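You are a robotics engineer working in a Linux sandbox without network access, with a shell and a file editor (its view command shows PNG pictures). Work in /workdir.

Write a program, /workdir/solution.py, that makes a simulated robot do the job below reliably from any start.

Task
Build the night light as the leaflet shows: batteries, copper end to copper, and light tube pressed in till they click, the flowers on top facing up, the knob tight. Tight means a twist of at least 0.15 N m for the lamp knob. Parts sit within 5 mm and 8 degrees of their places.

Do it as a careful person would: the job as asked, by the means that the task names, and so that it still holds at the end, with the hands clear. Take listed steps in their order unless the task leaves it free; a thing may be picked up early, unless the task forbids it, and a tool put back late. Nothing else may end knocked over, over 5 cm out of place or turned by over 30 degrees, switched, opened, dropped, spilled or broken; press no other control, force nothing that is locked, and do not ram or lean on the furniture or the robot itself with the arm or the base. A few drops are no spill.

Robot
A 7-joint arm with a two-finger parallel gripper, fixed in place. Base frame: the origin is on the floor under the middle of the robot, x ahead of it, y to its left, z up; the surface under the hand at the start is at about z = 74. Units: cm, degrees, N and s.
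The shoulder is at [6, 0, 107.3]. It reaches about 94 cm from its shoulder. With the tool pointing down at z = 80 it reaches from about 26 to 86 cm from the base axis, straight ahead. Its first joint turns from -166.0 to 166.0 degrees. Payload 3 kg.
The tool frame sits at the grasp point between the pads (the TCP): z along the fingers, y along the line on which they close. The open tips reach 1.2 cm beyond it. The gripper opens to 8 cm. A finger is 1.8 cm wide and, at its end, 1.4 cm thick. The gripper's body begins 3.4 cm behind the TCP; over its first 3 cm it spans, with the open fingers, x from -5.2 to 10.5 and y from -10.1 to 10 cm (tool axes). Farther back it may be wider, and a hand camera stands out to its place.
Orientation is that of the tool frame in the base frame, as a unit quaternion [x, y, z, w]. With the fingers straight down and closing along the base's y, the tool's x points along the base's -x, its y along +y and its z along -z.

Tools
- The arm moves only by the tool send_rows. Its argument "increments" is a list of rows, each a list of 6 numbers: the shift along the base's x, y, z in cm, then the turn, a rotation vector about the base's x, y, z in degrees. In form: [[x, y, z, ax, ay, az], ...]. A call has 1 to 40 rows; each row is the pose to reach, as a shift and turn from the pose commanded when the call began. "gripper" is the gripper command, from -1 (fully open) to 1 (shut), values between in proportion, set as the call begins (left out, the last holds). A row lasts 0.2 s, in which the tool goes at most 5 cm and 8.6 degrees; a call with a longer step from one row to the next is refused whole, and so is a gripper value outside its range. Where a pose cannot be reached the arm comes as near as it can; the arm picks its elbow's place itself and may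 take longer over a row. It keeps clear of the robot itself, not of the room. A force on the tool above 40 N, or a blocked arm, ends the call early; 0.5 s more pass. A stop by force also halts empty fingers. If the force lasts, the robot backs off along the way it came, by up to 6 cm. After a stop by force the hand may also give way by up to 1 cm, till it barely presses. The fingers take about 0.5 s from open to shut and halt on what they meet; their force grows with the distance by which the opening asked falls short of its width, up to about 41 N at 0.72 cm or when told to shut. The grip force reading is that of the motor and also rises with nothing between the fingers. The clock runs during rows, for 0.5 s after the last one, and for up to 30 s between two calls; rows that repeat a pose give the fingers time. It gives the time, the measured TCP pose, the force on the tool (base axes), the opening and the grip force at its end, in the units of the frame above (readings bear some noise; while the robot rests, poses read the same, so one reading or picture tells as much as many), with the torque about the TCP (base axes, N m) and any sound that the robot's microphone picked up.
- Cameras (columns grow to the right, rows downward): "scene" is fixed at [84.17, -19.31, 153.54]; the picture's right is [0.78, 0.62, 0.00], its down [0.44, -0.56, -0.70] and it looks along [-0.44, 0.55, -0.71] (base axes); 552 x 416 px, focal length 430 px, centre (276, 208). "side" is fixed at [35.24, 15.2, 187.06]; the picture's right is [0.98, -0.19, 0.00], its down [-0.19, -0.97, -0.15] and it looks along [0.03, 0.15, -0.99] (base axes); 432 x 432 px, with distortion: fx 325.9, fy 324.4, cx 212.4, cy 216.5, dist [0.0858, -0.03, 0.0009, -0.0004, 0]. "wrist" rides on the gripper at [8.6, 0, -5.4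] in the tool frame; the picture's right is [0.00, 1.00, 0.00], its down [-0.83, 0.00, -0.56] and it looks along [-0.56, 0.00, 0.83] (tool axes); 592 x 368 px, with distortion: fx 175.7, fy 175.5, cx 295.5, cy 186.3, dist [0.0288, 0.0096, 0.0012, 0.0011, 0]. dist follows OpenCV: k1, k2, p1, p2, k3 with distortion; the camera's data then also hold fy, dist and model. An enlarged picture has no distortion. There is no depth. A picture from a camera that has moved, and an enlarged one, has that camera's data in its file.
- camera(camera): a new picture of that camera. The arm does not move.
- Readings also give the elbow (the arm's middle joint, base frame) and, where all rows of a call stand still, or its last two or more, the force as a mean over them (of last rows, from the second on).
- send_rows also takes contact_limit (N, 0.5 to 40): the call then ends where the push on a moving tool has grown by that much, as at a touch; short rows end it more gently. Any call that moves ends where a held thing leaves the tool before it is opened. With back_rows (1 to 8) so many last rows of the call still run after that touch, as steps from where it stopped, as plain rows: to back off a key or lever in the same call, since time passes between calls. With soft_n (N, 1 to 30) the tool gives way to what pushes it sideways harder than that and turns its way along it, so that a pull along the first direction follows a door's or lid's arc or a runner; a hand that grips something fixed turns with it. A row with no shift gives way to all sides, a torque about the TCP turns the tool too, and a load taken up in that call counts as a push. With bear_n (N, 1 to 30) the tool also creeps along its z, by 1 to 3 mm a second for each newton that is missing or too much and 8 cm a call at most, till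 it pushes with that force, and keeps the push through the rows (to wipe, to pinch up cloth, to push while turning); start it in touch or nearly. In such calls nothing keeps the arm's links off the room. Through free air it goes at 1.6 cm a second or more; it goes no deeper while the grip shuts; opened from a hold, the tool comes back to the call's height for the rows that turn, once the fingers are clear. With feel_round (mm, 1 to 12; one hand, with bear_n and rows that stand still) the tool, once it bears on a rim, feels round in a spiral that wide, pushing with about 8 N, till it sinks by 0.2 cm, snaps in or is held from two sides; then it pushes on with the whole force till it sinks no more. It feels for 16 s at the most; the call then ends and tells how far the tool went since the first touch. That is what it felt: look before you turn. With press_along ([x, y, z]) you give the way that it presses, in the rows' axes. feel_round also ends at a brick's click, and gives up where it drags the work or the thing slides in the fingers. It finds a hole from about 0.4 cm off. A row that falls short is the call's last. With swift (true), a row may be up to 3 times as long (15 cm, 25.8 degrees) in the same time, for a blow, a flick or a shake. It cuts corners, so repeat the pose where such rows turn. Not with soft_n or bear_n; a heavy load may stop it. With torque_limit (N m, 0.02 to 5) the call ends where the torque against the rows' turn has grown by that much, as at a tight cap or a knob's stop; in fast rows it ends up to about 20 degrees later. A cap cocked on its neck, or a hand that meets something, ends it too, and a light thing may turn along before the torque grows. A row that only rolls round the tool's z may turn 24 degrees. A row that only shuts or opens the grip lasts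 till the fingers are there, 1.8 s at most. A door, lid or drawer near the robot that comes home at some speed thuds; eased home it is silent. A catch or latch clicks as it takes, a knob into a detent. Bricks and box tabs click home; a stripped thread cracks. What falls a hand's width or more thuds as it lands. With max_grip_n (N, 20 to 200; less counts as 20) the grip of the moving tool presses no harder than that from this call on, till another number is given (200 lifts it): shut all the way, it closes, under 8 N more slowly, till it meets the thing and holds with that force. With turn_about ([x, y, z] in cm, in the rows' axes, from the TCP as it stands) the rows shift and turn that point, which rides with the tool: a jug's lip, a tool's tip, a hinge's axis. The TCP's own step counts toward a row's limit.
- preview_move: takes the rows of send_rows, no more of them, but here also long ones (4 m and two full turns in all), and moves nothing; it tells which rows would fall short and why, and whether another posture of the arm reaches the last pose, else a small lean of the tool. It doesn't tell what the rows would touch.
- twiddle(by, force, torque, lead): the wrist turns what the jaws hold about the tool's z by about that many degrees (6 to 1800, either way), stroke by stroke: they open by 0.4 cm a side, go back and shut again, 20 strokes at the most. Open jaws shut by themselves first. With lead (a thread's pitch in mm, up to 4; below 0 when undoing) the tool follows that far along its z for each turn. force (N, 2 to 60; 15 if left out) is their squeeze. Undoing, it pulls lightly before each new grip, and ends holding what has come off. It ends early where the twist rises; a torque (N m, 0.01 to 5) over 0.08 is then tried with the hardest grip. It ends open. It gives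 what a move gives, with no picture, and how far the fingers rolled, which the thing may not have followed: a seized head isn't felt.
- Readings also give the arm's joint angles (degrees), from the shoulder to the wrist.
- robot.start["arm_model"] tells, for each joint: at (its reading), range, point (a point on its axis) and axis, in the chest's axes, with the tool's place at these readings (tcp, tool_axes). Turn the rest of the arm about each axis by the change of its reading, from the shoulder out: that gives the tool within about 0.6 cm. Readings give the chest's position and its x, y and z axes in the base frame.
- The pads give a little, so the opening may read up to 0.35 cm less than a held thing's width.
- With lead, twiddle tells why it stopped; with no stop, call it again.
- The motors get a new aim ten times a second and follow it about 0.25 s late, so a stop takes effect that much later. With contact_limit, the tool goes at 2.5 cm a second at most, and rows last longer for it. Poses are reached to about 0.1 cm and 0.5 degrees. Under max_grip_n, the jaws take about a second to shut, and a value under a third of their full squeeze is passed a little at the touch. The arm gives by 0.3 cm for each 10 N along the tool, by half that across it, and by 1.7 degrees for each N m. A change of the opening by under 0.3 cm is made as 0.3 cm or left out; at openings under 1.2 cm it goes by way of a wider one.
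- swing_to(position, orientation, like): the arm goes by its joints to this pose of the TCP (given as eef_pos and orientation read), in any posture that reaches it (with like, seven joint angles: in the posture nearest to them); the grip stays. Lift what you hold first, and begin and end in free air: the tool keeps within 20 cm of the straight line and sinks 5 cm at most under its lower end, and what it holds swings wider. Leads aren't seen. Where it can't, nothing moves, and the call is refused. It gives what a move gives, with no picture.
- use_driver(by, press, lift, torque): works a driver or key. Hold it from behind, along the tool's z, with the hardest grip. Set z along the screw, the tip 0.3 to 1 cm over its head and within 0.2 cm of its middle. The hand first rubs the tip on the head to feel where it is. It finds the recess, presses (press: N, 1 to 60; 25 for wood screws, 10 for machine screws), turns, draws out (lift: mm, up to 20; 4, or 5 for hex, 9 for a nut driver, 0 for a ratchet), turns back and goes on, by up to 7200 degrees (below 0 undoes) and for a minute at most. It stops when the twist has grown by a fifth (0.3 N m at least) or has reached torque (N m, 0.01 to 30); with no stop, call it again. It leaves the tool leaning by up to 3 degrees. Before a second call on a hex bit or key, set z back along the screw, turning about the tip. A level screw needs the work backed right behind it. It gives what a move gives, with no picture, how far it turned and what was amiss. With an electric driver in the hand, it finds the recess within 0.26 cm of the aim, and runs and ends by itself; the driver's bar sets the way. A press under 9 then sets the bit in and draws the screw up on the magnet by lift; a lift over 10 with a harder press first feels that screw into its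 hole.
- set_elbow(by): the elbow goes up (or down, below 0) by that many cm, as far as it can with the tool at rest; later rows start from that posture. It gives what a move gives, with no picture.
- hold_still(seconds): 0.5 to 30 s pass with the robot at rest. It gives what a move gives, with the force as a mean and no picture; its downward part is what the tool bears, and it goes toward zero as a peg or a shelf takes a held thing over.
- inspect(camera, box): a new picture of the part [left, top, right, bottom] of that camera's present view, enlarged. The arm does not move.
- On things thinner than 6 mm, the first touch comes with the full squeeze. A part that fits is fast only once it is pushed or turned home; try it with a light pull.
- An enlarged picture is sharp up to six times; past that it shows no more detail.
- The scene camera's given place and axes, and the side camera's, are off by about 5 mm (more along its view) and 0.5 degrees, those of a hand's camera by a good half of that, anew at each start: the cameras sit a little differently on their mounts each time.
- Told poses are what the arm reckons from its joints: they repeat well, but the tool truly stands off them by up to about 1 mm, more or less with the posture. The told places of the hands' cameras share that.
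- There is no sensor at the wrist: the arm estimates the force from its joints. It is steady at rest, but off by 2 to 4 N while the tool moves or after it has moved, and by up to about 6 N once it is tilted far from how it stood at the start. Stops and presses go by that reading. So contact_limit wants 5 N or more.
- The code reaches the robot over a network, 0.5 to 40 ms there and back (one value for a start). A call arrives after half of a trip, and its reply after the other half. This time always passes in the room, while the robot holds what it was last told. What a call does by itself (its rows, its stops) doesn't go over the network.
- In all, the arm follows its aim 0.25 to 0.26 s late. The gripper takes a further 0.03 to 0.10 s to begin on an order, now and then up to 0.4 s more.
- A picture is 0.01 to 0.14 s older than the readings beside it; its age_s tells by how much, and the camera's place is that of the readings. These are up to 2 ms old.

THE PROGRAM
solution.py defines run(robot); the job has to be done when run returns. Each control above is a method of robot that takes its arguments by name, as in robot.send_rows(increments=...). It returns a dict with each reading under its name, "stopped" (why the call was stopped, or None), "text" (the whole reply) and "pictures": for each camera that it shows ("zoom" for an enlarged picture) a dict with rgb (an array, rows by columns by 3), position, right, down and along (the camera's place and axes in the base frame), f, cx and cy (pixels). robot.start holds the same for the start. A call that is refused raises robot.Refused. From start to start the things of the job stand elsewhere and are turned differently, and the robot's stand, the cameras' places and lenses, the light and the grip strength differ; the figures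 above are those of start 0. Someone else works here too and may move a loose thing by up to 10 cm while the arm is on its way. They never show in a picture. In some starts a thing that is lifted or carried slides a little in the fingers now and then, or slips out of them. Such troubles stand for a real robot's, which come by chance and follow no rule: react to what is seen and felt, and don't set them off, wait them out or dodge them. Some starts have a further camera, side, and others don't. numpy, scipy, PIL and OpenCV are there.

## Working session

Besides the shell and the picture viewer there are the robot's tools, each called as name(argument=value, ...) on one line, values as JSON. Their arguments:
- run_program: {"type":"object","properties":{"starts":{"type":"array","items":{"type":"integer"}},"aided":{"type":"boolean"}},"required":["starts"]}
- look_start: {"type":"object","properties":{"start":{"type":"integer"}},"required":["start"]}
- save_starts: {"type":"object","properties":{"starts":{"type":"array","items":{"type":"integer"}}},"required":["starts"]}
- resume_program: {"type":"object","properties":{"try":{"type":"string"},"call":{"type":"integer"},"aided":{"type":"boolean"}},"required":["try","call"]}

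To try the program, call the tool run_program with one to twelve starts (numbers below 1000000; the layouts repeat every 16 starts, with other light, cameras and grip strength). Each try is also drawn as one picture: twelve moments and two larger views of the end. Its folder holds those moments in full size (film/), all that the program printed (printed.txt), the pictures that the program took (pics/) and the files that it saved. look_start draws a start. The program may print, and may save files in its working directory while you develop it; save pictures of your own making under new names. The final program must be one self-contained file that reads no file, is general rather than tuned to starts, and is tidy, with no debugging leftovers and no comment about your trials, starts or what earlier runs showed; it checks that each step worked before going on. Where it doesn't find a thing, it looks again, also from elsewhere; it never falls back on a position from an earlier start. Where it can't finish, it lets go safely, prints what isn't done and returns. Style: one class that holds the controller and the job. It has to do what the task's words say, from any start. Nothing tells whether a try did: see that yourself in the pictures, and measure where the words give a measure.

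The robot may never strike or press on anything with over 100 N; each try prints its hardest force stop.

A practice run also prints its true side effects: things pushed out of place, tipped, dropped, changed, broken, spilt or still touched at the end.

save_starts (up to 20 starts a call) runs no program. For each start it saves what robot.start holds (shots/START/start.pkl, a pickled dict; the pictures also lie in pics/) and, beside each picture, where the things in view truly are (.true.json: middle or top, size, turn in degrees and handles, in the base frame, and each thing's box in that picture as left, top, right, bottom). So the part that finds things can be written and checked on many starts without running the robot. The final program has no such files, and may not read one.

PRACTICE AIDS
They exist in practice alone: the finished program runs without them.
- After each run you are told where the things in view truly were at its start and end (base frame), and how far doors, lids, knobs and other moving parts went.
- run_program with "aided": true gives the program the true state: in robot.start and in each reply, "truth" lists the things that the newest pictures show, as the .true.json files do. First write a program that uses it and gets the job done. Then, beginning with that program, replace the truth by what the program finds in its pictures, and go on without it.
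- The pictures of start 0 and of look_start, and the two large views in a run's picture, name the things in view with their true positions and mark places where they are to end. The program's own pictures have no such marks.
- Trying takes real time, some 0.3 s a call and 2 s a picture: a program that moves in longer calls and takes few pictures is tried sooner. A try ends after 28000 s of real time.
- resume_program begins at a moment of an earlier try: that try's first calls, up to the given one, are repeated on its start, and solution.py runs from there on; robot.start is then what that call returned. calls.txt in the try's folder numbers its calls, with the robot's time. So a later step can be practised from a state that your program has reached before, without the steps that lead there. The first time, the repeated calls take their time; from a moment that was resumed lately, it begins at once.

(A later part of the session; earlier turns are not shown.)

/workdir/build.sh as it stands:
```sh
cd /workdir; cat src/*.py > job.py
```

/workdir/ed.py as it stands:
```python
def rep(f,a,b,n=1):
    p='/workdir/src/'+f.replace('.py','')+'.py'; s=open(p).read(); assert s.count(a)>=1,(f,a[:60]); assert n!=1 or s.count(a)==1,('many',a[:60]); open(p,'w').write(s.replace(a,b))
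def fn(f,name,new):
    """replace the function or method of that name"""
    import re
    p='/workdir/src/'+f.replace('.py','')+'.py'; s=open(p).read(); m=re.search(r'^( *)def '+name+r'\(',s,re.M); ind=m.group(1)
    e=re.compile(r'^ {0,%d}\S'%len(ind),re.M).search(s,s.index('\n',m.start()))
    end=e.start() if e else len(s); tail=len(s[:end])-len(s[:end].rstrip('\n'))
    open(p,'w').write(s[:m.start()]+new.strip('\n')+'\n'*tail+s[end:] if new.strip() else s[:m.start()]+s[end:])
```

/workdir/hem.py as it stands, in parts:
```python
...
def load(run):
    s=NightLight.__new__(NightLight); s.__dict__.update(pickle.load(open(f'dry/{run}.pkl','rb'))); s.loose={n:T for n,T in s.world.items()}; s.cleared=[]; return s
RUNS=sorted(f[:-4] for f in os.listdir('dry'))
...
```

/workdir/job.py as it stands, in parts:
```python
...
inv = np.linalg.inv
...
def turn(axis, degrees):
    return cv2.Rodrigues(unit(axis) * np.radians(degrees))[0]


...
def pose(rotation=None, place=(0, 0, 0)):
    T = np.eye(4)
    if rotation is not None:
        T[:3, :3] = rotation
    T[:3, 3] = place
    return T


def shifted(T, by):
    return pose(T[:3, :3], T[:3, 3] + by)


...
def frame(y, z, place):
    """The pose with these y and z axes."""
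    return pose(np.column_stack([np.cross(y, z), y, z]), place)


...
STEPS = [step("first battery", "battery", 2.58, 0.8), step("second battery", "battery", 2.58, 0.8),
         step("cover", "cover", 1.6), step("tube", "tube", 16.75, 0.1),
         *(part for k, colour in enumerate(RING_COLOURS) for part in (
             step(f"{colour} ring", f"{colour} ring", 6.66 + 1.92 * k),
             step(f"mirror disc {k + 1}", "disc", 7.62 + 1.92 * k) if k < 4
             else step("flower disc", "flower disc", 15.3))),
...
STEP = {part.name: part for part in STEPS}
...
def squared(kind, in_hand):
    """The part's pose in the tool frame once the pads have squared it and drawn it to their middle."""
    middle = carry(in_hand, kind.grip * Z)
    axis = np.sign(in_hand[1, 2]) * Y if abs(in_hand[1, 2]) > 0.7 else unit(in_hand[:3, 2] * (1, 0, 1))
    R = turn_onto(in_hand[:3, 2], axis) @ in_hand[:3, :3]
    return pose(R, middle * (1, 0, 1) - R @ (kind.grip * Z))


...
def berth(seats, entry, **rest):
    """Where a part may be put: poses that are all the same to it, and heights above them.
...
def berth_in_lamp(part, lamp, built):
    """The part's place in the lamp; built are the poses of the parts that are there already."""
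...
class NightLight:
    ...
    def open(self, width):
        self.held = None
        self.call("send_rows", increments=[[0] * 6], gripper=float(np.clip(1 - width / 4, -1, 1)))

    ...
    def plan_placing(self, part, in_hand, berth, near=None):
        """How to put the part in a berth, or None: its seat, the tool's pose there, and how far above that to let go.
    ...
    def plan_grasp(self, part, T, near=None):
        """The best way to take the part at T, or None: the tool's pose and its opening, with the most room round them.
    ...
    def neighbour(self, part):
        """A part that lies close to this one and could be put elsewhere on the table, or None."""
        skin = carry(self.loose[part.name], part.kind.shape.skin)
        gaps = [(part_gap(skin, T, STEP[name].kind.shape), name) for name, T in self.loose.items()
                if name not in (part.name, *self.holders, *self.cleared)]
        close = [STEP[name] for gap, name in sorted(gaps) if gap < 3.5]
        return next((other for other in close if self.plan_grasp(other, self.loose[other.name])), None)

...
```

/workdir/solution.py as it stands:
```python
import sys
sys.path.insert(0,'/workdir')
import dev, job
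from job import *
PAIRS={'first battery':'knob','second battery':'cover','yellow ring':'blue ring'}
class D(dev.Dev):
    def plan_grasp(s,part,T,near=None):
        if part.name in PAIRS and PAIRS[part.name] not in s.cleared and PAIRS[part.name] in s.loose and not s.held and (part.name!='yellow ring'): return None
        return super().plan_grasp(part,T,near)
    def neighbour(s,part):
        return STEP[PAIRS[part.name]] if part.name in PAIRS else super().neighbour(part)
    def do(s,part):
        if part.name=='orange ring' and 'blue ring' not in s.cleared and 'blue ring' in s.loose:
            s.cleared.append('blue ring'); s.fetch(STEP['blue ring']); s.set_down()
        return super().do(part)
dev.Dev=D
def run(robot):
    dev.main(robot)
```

run_program(starts=[130,141,143], aided=true)

```text
start 130: the program ran to its end; ended at 943 s after 579 calls; force stops 0; side effects: none; picture: runs/042_start130/film.png
truly, at the start (base frame, cm): lamp foot middle [43.3, 59.1, 76.7], turned 43.0 degrees; battery cover middle [19.0, 82.6, 76.7], turned 156.0 degrees; red ring middle [61.7, 37.1, 75.7], turned 8.0 degrees; mirror disc middle [62.2, 13.2, 81.2], turned -45.0 degrees; orange ring middle [65.9, 45.0, 75.4], turned -83.0 degrees; mirror disc middle [66.1, 17.2, 81.2], turned -45.0 degrees; yellow ring middle [45.9, 23.0, 75.4], turned 153.0 degrees; mirror disc middle [70.0, 21.1, 81.2], turned -45.0 degrees; green ring middle [53.2, 19.0, 75.7], turned -95.0 degrees; mirror disc middle [74.0, 25.1, 81.2], turned -45.0 degrees; blue ring middle [64.3, 30.8, 75.7], turned 50.0 degrees; violet flower disc middle [77.9, 29.1, 81.2], turned -45.0 degrees; fibre washer middle [17.0, 66.6, 75.9], turned -47.0 degrees; lamp battery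 middle [26.1, 73.7, 75.5], turned 161.0 degrees; lamp battery middle [31.2, 68.9, 75.5], turned 121.0 degrees; light tube middle [25.3, 60.0, 81.3], turned -47.0 degrees
truly, at the end (base frame, cm): lamp foot middle [43.3, 59.2, 76.7], turned 43.0 degrees; battery cover middle [43.3, 59.1, 77.5], turned 139.0 degrees; red ring middle [43.4, 59.2, 80.7], turned 80.0 degrees; mirror disc middle [43.3, 59.2, 81.7], turned 31.0 degrees; orange ring middle [43.3, 59.1, 82.6], turned -150.0 degrees; mirror disc middle [43.3, 59.1, 83.6], turned 28.0 degrees; yellow ring middle [43.3, 59.1, 84.5], turned 13.0 degrees; mirror disc middle [43.3, 59.1, 85.5], turned 25.0 degrees; green ring middle [43.3, 59.1, 86.5], turned -53.0 degrees; mirror disc middle [43.3, 59.1, 87.4], turned 26.0 degrees; blue ring middle [43.3, 59.1, 88.4], turned -41.0 degrees; violet flower disc middle [43.3, 59.1, 89.3], turned 121.0 degrees; fibre washer middle [43.3, 59.1, 89.5], turned -65.0 degrees; lamp battery middle [45.7, 61.4, 76.6], turned 43.0 degrees; lamp battery middle [40.9, 56.9, 76.6], turned 43.0 degrees; light tube middle [43.3, 59.2, 84.6], turned -71.0 degrees
The night light is built.
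calls 579 time 942.5

start 141: the program ran to its end; ended at 971 s after 607 calls; force stops 0; side effects: none; picture: runs/042_start141/film.png
truly, at the start (base frame, cm): lamp foot middle [55.9, 51.5, 76.7], turned -147.0 degrees; battery cover middle [20.6, 81.1, 76.7], turned 63.0 degrees; red ring middle [64.4, 5.6, 75.4], turned 81.0 degrees; mirror disc middle [65.6, 11.6, 81.2], turned -47.0 degrees; orange ring middle [71.7, 41.5, 75.7], turned 136.0 degrees; mirror disc middle [69.7, 15.4, 81.2], turned -47.0 degrees; yellow ring middle [62.7, 29.6, 75.7], turned -50.0 degrees; mirror disc middle [73.8, 19.2, 81.2], turned -47.0 degrees; green ring middle [57.9, 19.3, 75.7], turned -149.0 degrees; mirror disc middle [77.9, 23.1, 81.2], turned -47.0 degrees; blue ring middle [59.4, 12.6, 75.7], turned -160.0 degrees; violet flower disc middle [82.0, 26.9, 81.2], turned -47.0 degrees; fibre washer middle [20.5, 66.6, 75.9], turned -52.0 degrees; lamp battery middle [24.9, 63.3, 75.5], turned 44.0 degrees; lamp battery middle [11.4, 70.0, 75.5], turned 60.0 degrees; light tube middle [28.2, 59.3, 81.3], turned -52.0 degrees
truly, at the end (base frame, cm): lamp foot middle [55.9, 51.6, 76.7], turned -147.0 degrees; battery cover middle [56.0, 51.6, 77.5], turned 42.0 degrees; red ring middle [56.0, 51.5, 80.7], turned 85.0 degrees; mirror disc middle [55.9, 51.6, 81.7], turned -1.0 degrees; orange ring middle [55.9, 51.5, 82.6], turned 143.0 degrees; mirror disc middle [55.9, 51.5, 83.6], turned 21.0 degrees; yellow ring middle [56.0, 51.6, 84.5], turned -16.0 degrees; mirror disc middle [56.0, 51.6, 85.5], turned 17.0 degrees; green ring middle [56.0, 51.6, 86.5], turned -96.0 degrees; mirror disc middle [56.0, 51.6, 87.4], turned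 15.0 degrees; blue ring middle [56.0, 51.6, 88.4], turned -123.0 degrees; violet flower disc middle [56.0, 51.6, 89.3], turned 90.0 degrees; fibre washer middle [55.9, 51.6, 89.5], turned -81.0 degrees; lamp battery middle [53.2, 49.8, 76.6], turned -147.0 degrees; lamp battery middle [58.7, 53.4, 76.6], turned -147.0 degrees; light tube middle [55.9, 51.6, 84.6], turned -79.0 degrees
first battery: it cannot be placed as it is held
The night light is built.
calls 607 time 971.5

start 143: the program ran to its end; ended at 784 s after 571 calls; force stops 0; side effects: none; picture: runs/042_start143/film.png
truly, at the start (base frame, cm): lamp foot middle [51.1, 52.4, 76.7], turned -55.0 degrees; battery cover middle [14.9, 76.8, 76.7], turned -15.0 degrees; red ring middle [58.3, 18.5, 75.7], turned -148.0 degrees; mirror disc middle [67.1, 6.5, 81.2], turned -45.0 degrees; orange ring middle [74.8, 38.5, 75.7], turned 147.0 degrees; mirror disc middle [71.1, 10.4, 81.2], turned -45.0 degrees; yellow ring middle [61.6, 15.1, 75.7], turned -127.0 degrees; mirror disc middle [75.1, 14.4, 81.2], turned -45.0 degrees; green ring middle [67.4, 22.7, 75.7], turned 32.0 degrees; mirror disc middle [79.1, 18.3, 81.2], turned -45.0 degrees; blue ring middle [65.4, 18.2, 75.7], turned -35.0 degrees; violet flower disc middle [83.1, 22.2, 81.2], turned -45.0 degrees; fibre washer middle [17.8, 63.9, 75.9], turned -48.0 degrees; lamp battery middle [19.0, 54.0, 75.5], turned 89.0 degrees; lamp battery middle [32.4, 65.9, 75.5], turned 41.0 degrees; light tube middle [26.0, 57.1, 81.3], turned -48.0 degrees
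truly, at the end (base frame, cm): lamp foot middle [51.1, 52.4, 76.7], turned -55.0 degrees; battery cover middle [51.1, 52.3, 77.5], turned -41.0 degrees; red ring middle [51.1, 52.3, 80.7], turned -77.0 degrees; mirror disc middle [51.0, 52.4, 81.6], turned 18.0 degrees; orange ring middle [51.1, 52.3, 82.6], turned 154.0 degrees; mirror disc middle [51.1, 52.4, 83.5], turned 18.0 degrees; yellow ring middle [51.1, 52.3, 84.5], turned -66.0 degrees; mirror disc middle [51.1, 52.3, 85.4], turned 15.0 degrees; green ring middle [51.1, 52.3, 86.4], turned 75.0 degrees; mirror disc middle [51.1, 52.4, 87.4], turned 16.0 degrees; blue ring middle [51.1, 52.4, 88.3], turned 20.0 degrees; violet flower disc middle [76.4, 31.8, 74.9], turned -18.0 degrees; fibre washer middle [17.8, 63.9, 75.9], turned -48.0 degrees; lamp battery middle [53.0, 49.7, 76.6], turned -54.0 degrees; lamp battery middle [49.2, 55.1, 76.6], turned -55.0 degrees; light tube middle [51.1, 52.4, 84.6], turned -74.0 degrees
flower disc: it slipped out of the fingers
flower disc: there is no way to take it
flower disc: there is no way to take it
flower disc: there is no way to take it
flower disc: there is no way to take it
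flower disc: there is no way to take it
flower disc: there is no way to take it
Not done: flower disc, washer, knob.
calls 571 time 783.7
```

```bash
cd /workdir; cp final_v1.py solution.py; cat o1.txt | cut -c1-100; awk '/=== do flower disc/{c++} c==1' runs/042_start143/log.txt | grep " -> p=\|===\|!!!" | tail -9 | cut -c1-190; grep "===" runs/042_start143/log.txt | tail -14 | head -4; python3 - <<'EOF'
import cv2
im=cv2.imread('runs/042_start143/film.png'); cv2.imwrite('a.png',im[600:])
EOF
```

```text
102 41 first battery by cover | neighbour cover r 79 NONE 9+3s
152 48 first battery by washer | neighbour second battery r 66 SHOVE 18+2s
186 4 second battery by cover | neighbour cover r 67 NONE 10+0s
227 40 first battery by cover | neighbour cover r 85 SHOVE 7+7s
237 50 first battery by cover | neighbour cover r 84 SHOVE 9+3s
247 35 second battery by tube holder | neighbour None r 55 NONE 7+0s
266 38 first battery by tube holder | neighbour knob r 61 NONE 9+1s
7 of 200 not graspable
 516 t=702.8 cpu=0.1 send_rows n=1 to=[0.06, -0.15, -0.95, -0.27, 0.37, -0.24] -> p=[81.99, 23.36, 88.73] F=[-1.6, -0.1, 1.3] w=1.89  
 517 t=704.8 cpu=0.0 send_rows n=7 to=[0.39, -0.38, -2.58, 0.43, 0.09, 0.2] contact_limit=6 -> p=[82.32, 23.06, 86.09] F=[0.3, 0.8, -0.1] w=1.89  
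 518 t=705.7 cpu=0.0 send_rows n=1 to=[0, 0, 0, 0, 0, 0] gripper=1.0 max_grip_n=200 -> p=[82.33, 23.07, 86.09] F=[0.2, 0.9, -0.3] w=0.06  
 519 t=707.2 cpu=0.0 send_rows n=5 to=[0.0, 0.0, 3.0, 0.0, 0.0, 0.0] -> p=[82.34, 23.04, 89.06] F=[-0.5, 0.5, 0.3] w=0.0  
 520 t=707.9 cpu=0.0 send_rows n=1 to=[0.0, 0.0, 3.0, 0.0, 0.0, 0.0] -> p=[82.33, 23.06, 92.02] F=[-0.9, 0.1, -0.9] w=0.0  
 521 t=711.4 cpu=1.9 swing_to position=[43.4, 46.1, 100.8] like=[62.0, 8.0, -3.0, 140.0, -142.0, 64.0, 71.0] -> p=[75.73, 27.63, 94.03] F=[-3.4, 5.5, 3.0] w=0.0 the held thing left the tool;
!!! flower disc it slipped out of the fingers
=== recover (state 521)
 522 t=713.1 cpu=0.0 send_rows n=1 to=[0, 0, 0, 0, 0, 0] gripper=0.69 -> p=[75.78, 27.5, 94.06] F=[-2.8, 0.3, 1.6] w=1.2  
=== do flower disc (state 509)
=== recover (state 521)
=== do flower disc (state 522)
=== recover (state 529)
```

View /workdir/a.png

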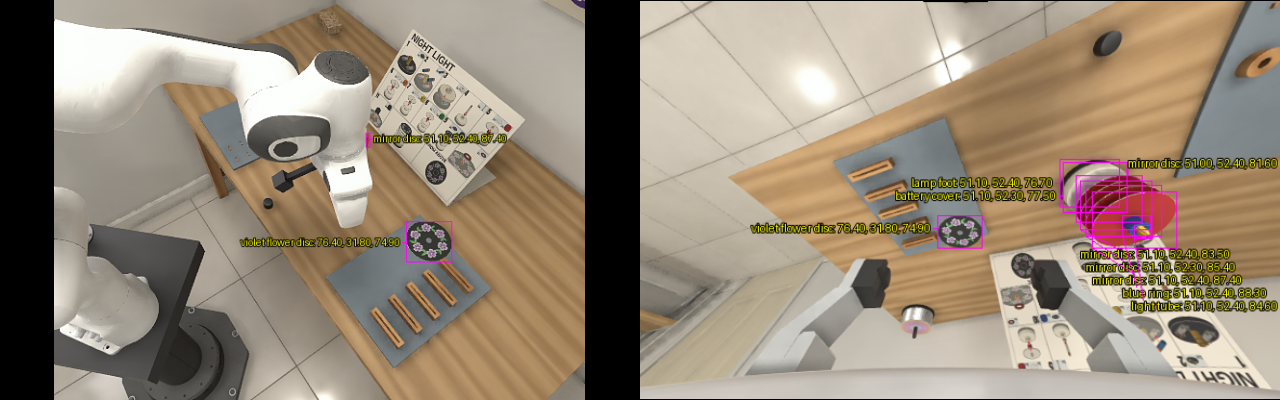

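```bash
cd /workdir && python3 - <<'EOF'
import glob,re,collections
carries=collections.Counter(); slides=collections.defaultdict(list); outs=collections.Counter(); rel=collections.defaultdict(list)
for f in sorted(glob.glob('runs/0[2-4][0-9]_start*/log.txt')):
    if f[5:8] in('031','032','020','021','022'): continue
    L=open(f).read().split('\n'); name=None
    for l in L:
        m=re.match(r'=== do (.*) \(',l)
        if m: name=m[1]; k=re.sub(r' \d|first |second |^\w+ (?=ring)','',name); carries[k]+=1; first=True
        m=re.match(r'\s+held (.*) moved ([\d.]+|None) in_hand (\[.*?\])',l)
        if m and m[2]!='None' and float(m[2])>.45: slides[k].append((float(m[2]),f[5:8]+f[14:17].strip('/l')))
        if l.startswith('!!!') and 'slipped' in l: outs[k]+=1
        m=re.match(r'\s+lowered (\w+) sway .* left ([-\d.]+) release ([\d.]+) entry ([\d.]+)',l)
        if m and name and ('flower' in name or name=='mirror disc 4') and f[5:8]>'033': rel[name].append((m[2],m[3],m[4]))
for k in carries: print(k,carries[k],'out',outs[k],'slides',[s for s,_ in sorted(slides[k])])
for k in rel: print(k,collections.Counter(r[1:] for r in rel[k]))
EOF
```

```text
battery 170 out 1 slides [0.53, 0.54, 0.81]
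cover 64 out 1 slides []
tube 65 out 0 slides [0.48, 0.49, 0.62, 1.13, 1.64, 1.73]
ring 291 out 2 slides []
mirror disc 235 out 0 slides [0.57, 0.61, 0.64, 0.72, 0.78, 0.83, 0.83, 0.89, 0.96, 0.97, 1.07, 1.12, 1.14, 1.14, 1.21, 1.26, 1.28, 1.28, 1.29, 1.33, 1.53, 1.53, 1.53, 1.57, 1.62, 1.63, 1.7, 1.7, 1.89, 2.01, 2.64]
flower disc 59 out 2 slides []
washer 51 out 0 slides []
knob 51 out 0 slides []
mirror disc 4 Counter({('1.63', '3.43'): 27})
flower disc Counter({('0.61', '1.51'): 13, ('1.06', '1.51'): 11, ('0.91', '1.51'): 2})
```

```bash
cd /workdir && python3 - <<'EOF'
import glob,re,collections
for f in sorted(glob.glob('runs/0[2-4][0-9]_start*/log.txt')):
    if f[5:8] in('031','032','020','021','022'): continue
    L=open(f).read().split('\n'); ev=[]
    for l in L:
        m=re.match(r'=== do (.*) \(',l)
        if m: name=m[1]
        m=re.match(r'\s+held (.*) moved ([\d.]+|None) in_hand \[(.*?)\]',l)
        if m and m[2]!='None' and float(m[2])>.45 and 'batt' not in name: ev.append(name.replace('mirror disc ','m')+':'+m[2]+'(x%.1f)'%float(m[3].split()[0]))
        if l.startswith('!!!') and 'slipped' in l: ev.append(name+' OUT')
    if ev: print(f[5:8]+'_'+f[14:17].strip('/l'),' '.join(ev),end=' | ')
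EOF
```

```text
023_6 m1:1.28(x0.1) m2:0.83(x-0.8) m2:0.89(x0.1) m2:0.83(x-0.7) m2:1.14(x0.2) | 024_13 m2:1.57(x-1.4) m2:1.7(x0.2) m2:2.64(x-2.4) m2:0.97(x-1.4) m3:1.62(x-1.5) m3:1.7(x0.1) | 024_7 green ring OUT | 025_1 cover OUT | 025_13 tube:1.64(x0.3) tube:1.13(x0.8) tube:0.48(x0.5) tube:0.49(x-0.0) m1:0.78(x0.8) m1:1.21(x0.6) m1:0.72(x0.4) | 025_3 m3:1.53(x0.1) | 029_41 m2:1.14(x1.1) m2:1.12(x0.8) m2:0.64(x0.7) | 029_42 green ring OUT | 034_70 m4:1.89(x-1.7) m4:2.01(x0.2) | 034_71 m3:1.29(x-0.0) | 034_75 flower disc OUT | 034_77 first battery OUT m1:1.33(x-1.3) m1:1.63(x0.3) | 035_81 m1:1.26(x-0.1) | 035_84 m1:1.28(x-1.3) m1:1.53(x0.2) | 035_90 m3:1.53(x-0.1) | 042_130 tube:1.73(x0.2) tube:0.62(x-0.0) | 042_141 m1:0.96(x-0.9) m1:1.07(x0.1) m1:0.61(x-0.5) m1:0.57(x0.0) | 042_143 flower disc OUT | 
```

```bash
cd /workdir
python3 - <<'EOF'
from ed import rep,fn
rep('b_parts','tilt=4, depth=2.1, back="red")','tilt=4, depth=3.3, back="red")')
rep('f_plan','''    The part may have to be held by_faces, and aside from the berth for the camera to see that.
''','''    The part may have to be held by_faces, and aside from the berth for the camera to see that. With a dip the hand
    is raised by that angle about the part, which makes room for the lower finger.
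''')
rep('f_plan','by_faces=False, aside=0.0)','by_faces=False, aside=0.0, dip=0.0)')
rep('f_plan','''    return berth(seats, entry, highest=entry - 0.45, enough=entry - 1.2)''','''    return berth(seats, entry, highest=entry - 0.45, enough=entry - 1.2, dip=7.0 * (part.sort == "flower disc"))''')
rep('a_head','''def nudged(T, x):''','''def turned(T, pivot, axis, degrees):
    R = turn(axis, degrees)
    return pose(R, pivot - R @ pivot) @ T


def nudged(T, x):''')
rep('f_plan','''        tool, pivot = frame(y, z, middle + aside * y - depth * z), middle - radius * Z
        R = turn(tool[:3, 0], roll)
        tool = pose(R, pivot - R @ pivot) @ tool
''','''        tool = turned(frame(y, z, middle + aside * y - depth * z), middle - radius * Z, np.cross(y, z), roll)
''')
rep('g_job','''            if tool[2, 2] > berth.steepest or (berth''','''            tool = turned(tool, seat[:3, 3], np.cross(Z, tool[:3, 2]), berth.dip)
            if tool[2, 2] > berth.steepest or (berth''')
EOF
sh build.sh; cat > t15.py <<'EOF'
from hem import *
seen=set()
for run in RUNS[::-1]:
    k=int(run.split('start')[1])%16
    s=load(run)
    if k in seen or len(s.loose)<16: continue
    seen.add(k); part=STEP['flower disc']
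    for p in STEPS[:13]:
        s.loose.pop(p.name); s.built.append(pose(turn(X,-90),(3.3*(1-2*len(s.built)),0,p.height)) if p.sort=='battery' else pose(None,p.height*Z))
    T=s.loose[part.name]; g=s.plan_grasp(part,T); ih=squared(part.kind,inv(g.tool)@T); out=[]
    for dz in (-.25,0,.6,1.3):
        p=s.plan_placing(part,shifted(ih,dz*Z),berth_in_lamp(part,s.lamp,s.built)); out.append(p and '%.2f/%.1f'%(p.release,p.effort))
    print(k,'cost %.1f awk %.1f room %.1f z %.2f'%(g.cost,g.awkward,g.room,ih[2,3]),out,p and p.tool[2,2].round(2))
EOF
export OMP_NUM_THREADS=1; python3 t15.py
```

```text
13 cost 1.5 awk 0.8 room 5.0 z 3.90 ['0.91/0.1', '0.91/0.1', '0.31/0.1', '0.00/0.1'] -0.12
8 cost 0.2 awk 0.0 room 5.0 z 3.90 ['0.91/0.1', '0.91/0.1', '0.31/0.1', '0.00/0.1'] -0.12
7 cost 0.6 awk 0.4 room 5.0 z 3.90 ['0.91/0.2', '0.91/0.2', '0.31/0.2', '0.00/0.1'] -0.12
4 cost 1.2 awk 0.8 room 5.0 z 3.90 ['0.91/0.5', '0.91/0.5', '0.31/0.5', '0.00/0.4'] -0.12
3 cost 0.1 awk 0.0 room 5.0 z 3.90 ['0.91/0.1', '0.91/0.1', '0.31/0.1', '0.00/0.1'] -0.12
2 cost 0.3 awk 0.0 room 5.0 z 3.90 ['0.91/0.1', '0.91/0.1', '0.31/0.1', '0.00/0.1'] -0.12
0 cost 0.6 awk 0.4 room 5.0 z 3.90 ['0.91/0.2', '0.91/0.2', '0.31/0.2', '0.00/0.2'] -0.12
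15 cost 1.2 awk 0.8 room 5.0 z 3.90 ['0.91/0.4', '0.91/0.4', '0.31/0.4', '0.00/0.4'] -0.12
14 cost 0.1 awk 0.0 room 5.0 z 3.90 ['0.91/0.2', '0.91/0.2', '0.31/0.1', '0.00/0.1'] -0.12
12 cost 3.0 awk 1.8 room 5.0 z 3.95 ['0.91/0.1', '0.91/0.1', '0.31/0.1', '0.00/0.1'] -0.12
10 cost 0.2 awk 0.0 room 5.0 z 3.90 ['0.91/0.3', '0.91/0.3', '0.31/0.2', '0.00/0.2'] -0.12
9 cost 1.9 awk 0.8 room 5.0 z 3.90 ['0.91/0.1', '0.91/0.1', '0.31/0.1', '0.00/0.1'] -0.12
6 cost 0.2 awk 0.0 room 5.0 z 3.90 ['0.91/0.2', '0.91/0.2', '0.31/0.2', '0.00/0.1'] -0.12
5 cost 0.6 awk 0.4 room 5.0 z 3.90 ['0.91/0.4', '0.91/0.4', '0.31/0.3', '0.00/0.3'] -0.12
1 cost 2.5 awk 1.6 room 5.0 z 3.90 ['0.91/0.1', '0.91/0.1', '0.31/0.1', '0.00/0.1'] -0.12
11 cost 0.2 awk 0.0 room 5.0 z 3.90 ['0.91/0.2', '0.91/0.2', '0.31/0.2', '0.00/0.2'] -0.12
```

```bash
cd /workdir && ls && cat build.sh && cat devsol.py && cat dev.py && wc -l job.py && awk 'length>120' job.py | head
```

```text
__pycache__
a.png
b.png
build.sh
cal0.py
cal1.pkl
cal1.py
cal2.pkl
cal2.py
col.py
core.py
data.py
dev.py
dev0.py
devsol.py
dims.py
dry
dry.py
dry0.txt
dry1.txt
e1.py
ed.py
ex.py
fallback1.py
final_v1.py
fing.py
fits.py
grid.py
hem.py
hem2.py
hemshow.py
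job.py
job_before_wrap.py
lay.py
leaf_truth.pkl
lg.sh
m0.png
m1.png
mont.py
near.py
o1.txt
o2.txt
off.py
pics
presses.py
rim.pkl
rimdata.py
rimshow.py
rimtest.py
rimtest2.py
runs
seatstat.py
sh.py
shots
show.py
solution.py
src
src_bak_032
src_bak_036
src_v1
start0
stress.py
stresssol.py
synth.py
synth1.txt
t1.py
t10.py
t11.py
t12.py
t13.py
t14.py
t15.py
t2.py
t3.py
t4.py
t5.py
t6.py
t7.py
t8.py
t9.py
t_cal.py
tab.py
wrap1.py
cd /workdir; cat src/*.py > job.py
import sys
sys.path.insert(0,'/workdir')
import dev
def run(robot):
    dev.main(robot)
"""Development wrapper: logs calls, saves fits as overlays, snapshots the state for resuming."""
import sys, os, pickle, time, traceback, shutil, copy
sys.path.insert(0,'/workdir')
import numpy as np, cv2
import job
from job import *
np.set_printoptions(precision=2,suppress=True,linewidth=170)
LOG=None
def log(*a):
    print(*a,file=LOG,flush=True)
def draw(view,pts,col=(0,255,0),im=None):
    im=(view.rgb*255).astype('u1').copy() if im is None else im
    for u in project(view,pts):
        if np.all(np.abs(u)<5000): cv2.circle(im,(int(u[0]*16),int(u[1]*16)),10,col,-1,cv2.LINE_AA,4)
    return im
def brief(a):
    o={}
    for k,v in a.items():
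        if k=='increments': o['n']=len(v); o['to']=np.round(v[-1],2).tolist()
        elif k in('orientation',): pass
        elif isinstance(v,(list,tuple,np.ndarray)): o[k]=np.round(v,0 if k in('like','box') else 1).tolist()
        else: o[k]=round(v,2) if isinstance(v,float) else v
    return ' '.join(f'{k}={v}' for k,v in o.items())
class Proxy:
    def __init__(s,robot,first=0):
        s.r=robot; s.n=first; s.start=robot.start; s.Refused=robot.Refused; s.replies=[]; s.truth=[]; s.cpu=time.process_time()
    def __getattr__(s,name):
        def f(**a):
            cpu=time.process_time()-s.cpu
            try: r=getattr(s.r,name)(**a)
            except s.Refused as e:
                log(f'   -- {name} {brief(a)} REFUSED {e}'); s.replies.append((name,a,str(e))); s.cpu=time.process_time(); raise
            s.n+=1; s.replies.append((name,a,r))
            if r.get('truth'): s.truth=r['truth']
            if name in('camera','inspect'): log(f'{s.n:4d} t={r.get("time")} cpu={cpu:.1f} {name} {brief(a)}')
            else:
                extra=' '.join(l for l in r['text'].split('\n') if l.startswith(('heard','fingers rolled','strokes')) or 'reach' in l)
                log(f'{s.n:4d} t={r["time"]} cpu={cpu:.1f} {name} {brief(a)} -> p={r["eef_pos"]} F={r["force"]} w={r["width"]} {(r["stopped"] or "")[:90]} {extra[:150]}')
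            s.cpu=time.process_time()
            return r
        return f
FITS=[0,0]
def patch(proxy,pics=True):
    orig=job.best_fit
    def best_fit(views,edges,starts,spread,reach):
        T,score=orig(views,edges,starts,spread,reach)
        FITS[1]=FITS[1]+1 if FITS[0]==proxy.n else 0; FITS[0]=proxy.n
        who=sys._getframe(1).f_code.co_name
        log(f'       fit{FITS[1]} {who} score {score:.2f} at {T[:3,3]} axis {T[:3,2]}')
        if pics:
            im=draw(views[0],carry(T,edges(T,views[0])[0]))
            cv2.putText(im,f'{proxy.n}.{FITS[1]} {who} {score:.2f}',(4,16),0,.55,(255,0,255),2)
            cv2.imwrite(f'fits/{proxy.n:04d}_{FITS[1]}.jpg',im[...,::-1],[1,88])
        return T,score
    job.best_fit=best_fit
    om=job.measure
    def measure(*a,**k):
        T,sure=om(*a,**k); log(f'       measure sure {sure:.2f}'); return T,sure
    job.measure=measure
NAMES={'battery':'lamp battery','cover':'battery cover','tube':'light tube','disc':'mirror disc','flower disc':'flower disc','knob':'lamp knob'}
def versus(proxy,sort,T):
    if sort=='foot': name,p='lamp foot',T[:3,3]
    else:
        sh=KINDS[sort].shape; name=NAMES.get(sort,sort); p=carry(T,(sh.low+sh.high)/2*Z)
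    c=[t for t in proxy.truth if name in t['name']]
    if not c: return ''
    t=min(c,key=lambda t:norm(np.array(t['centre'])-p))
    return f" | ERR {p-t['centre']} truth yaw {t['yaw']} tilt {t['tilt']}"
class Dev(NightLight):
    stop_after=None
    def snapshot(s,tag):
        d={k:v for k,v in s.__dict__.items() if k not in('robot','fetch')}
        d['reading']={k:v for k,v in s.reading.items() if k!='pictures'}
        d['held']=s.held and s.held.name
        pickle.dump(d,open(f'state/{s.robot.n}.pkl','wb')); log(f'=== {tag} (state {s.robot.n})')
    def remember(s,name,T):
        super().remember(name,T); T=s.loose[name]
        log(f'     remember {name} {T[:3,3]} axis {T[:3,2]}'+versus(s.robot,STEP[name].sort,T))
    def measure_lamp(s,*a,**k):
        v=super().measure_lamp(*a,**k); log(f'     lamp {"ok" if v else "NOT"} {s.lamp[:3,3]} yaw {heading(s.lamp[:3,0]):.1f} tilt {angle(s.lamp[:3,2],Z):.2f}'+versus(s.robot,'foot',s.lamp)); return v
    def measure_held(s,*a,**k):
        d=super().measure_held(*a,**k); T=s.tool@s.in_hand
        log(f'     held {s.held.name} moved {d and round(d,2)} in_hand {s.in_hand[:3,3]} axis {s.in_hand[:3,2]}'+versus(s.robot,s.held.sort,T)); return d
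    def do(s,part,*a,**k):
        s.snapshot('do '+part.name)
        if s.stop_after is not None and len(s.built)>=s.stop_after: raise KeyboardInterrupt
        try: return super().do(part,*a,**k)
        except RuntimeError as e: log('!!!',part.name,e); raise
    def lower(s,plan,sway):
        r=super().lower(plan,sway); log(f'     lowered {r} sway {sway} left {(s.tool-plan.tool)[2,3]:.2f} release {plan.release:.2f} entry {plan.berth.entry:.2f}'); return r
    def recover(s):
        s.snapshot('recover')
        try: return super().recover()
        except RuntimeError as e: log('!!! recover',e); raise
    def survey(s):
        if not getattr(s,'resumed',False): super().survey()
def main(robot,resume=None,stop_after=None,script=None):
    global LOG
    LOG=open('log.txt','w'); os.makedirs('fits',exist_ok=True); os.makedirs('state',exist_ok=True)
    shutil.copy(job.__file__,'job_used.py')
    proxy=Proxy(robot,resume[1] if resume else 0); patch(proxy)
    if resume:
        s=Dev.__new__(Dev); fresh=dict(robot.start); 
        if 'arm_model' not in fresh:
            z=pickle.load(open('/workdir/shots/0/start.pkl','rb')); proxy.start={**z,**fresh}
        s.__init__(proxy)
        s.__dict__.update(pickle.load(open(f'/workdir/runs/{resume[0]}/state/{resume[1]}.pkl','rb')))
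        s.held=s.held and STEP[s.held]; s.resumed=True
    else: s=Dev(proxy)
    s.stop_after=stop_after
    try: script(s) if script else s.build()
    except KeyboardInterrupt: print('stopped as asked')
    except Exception:
        tb=traceback.format_exc(); log(tb); print(tb[-900:])
    finally:
        pickle.dump((dict(proxy.start),proxy.replies),open('replies.pkl','wb')); print('calls',proxy.n,'time',s.reading['time'])
1810 job.py
        """How the shut fingertips can push the part at T away from what hems it in: their pose and their way; or None."""
```

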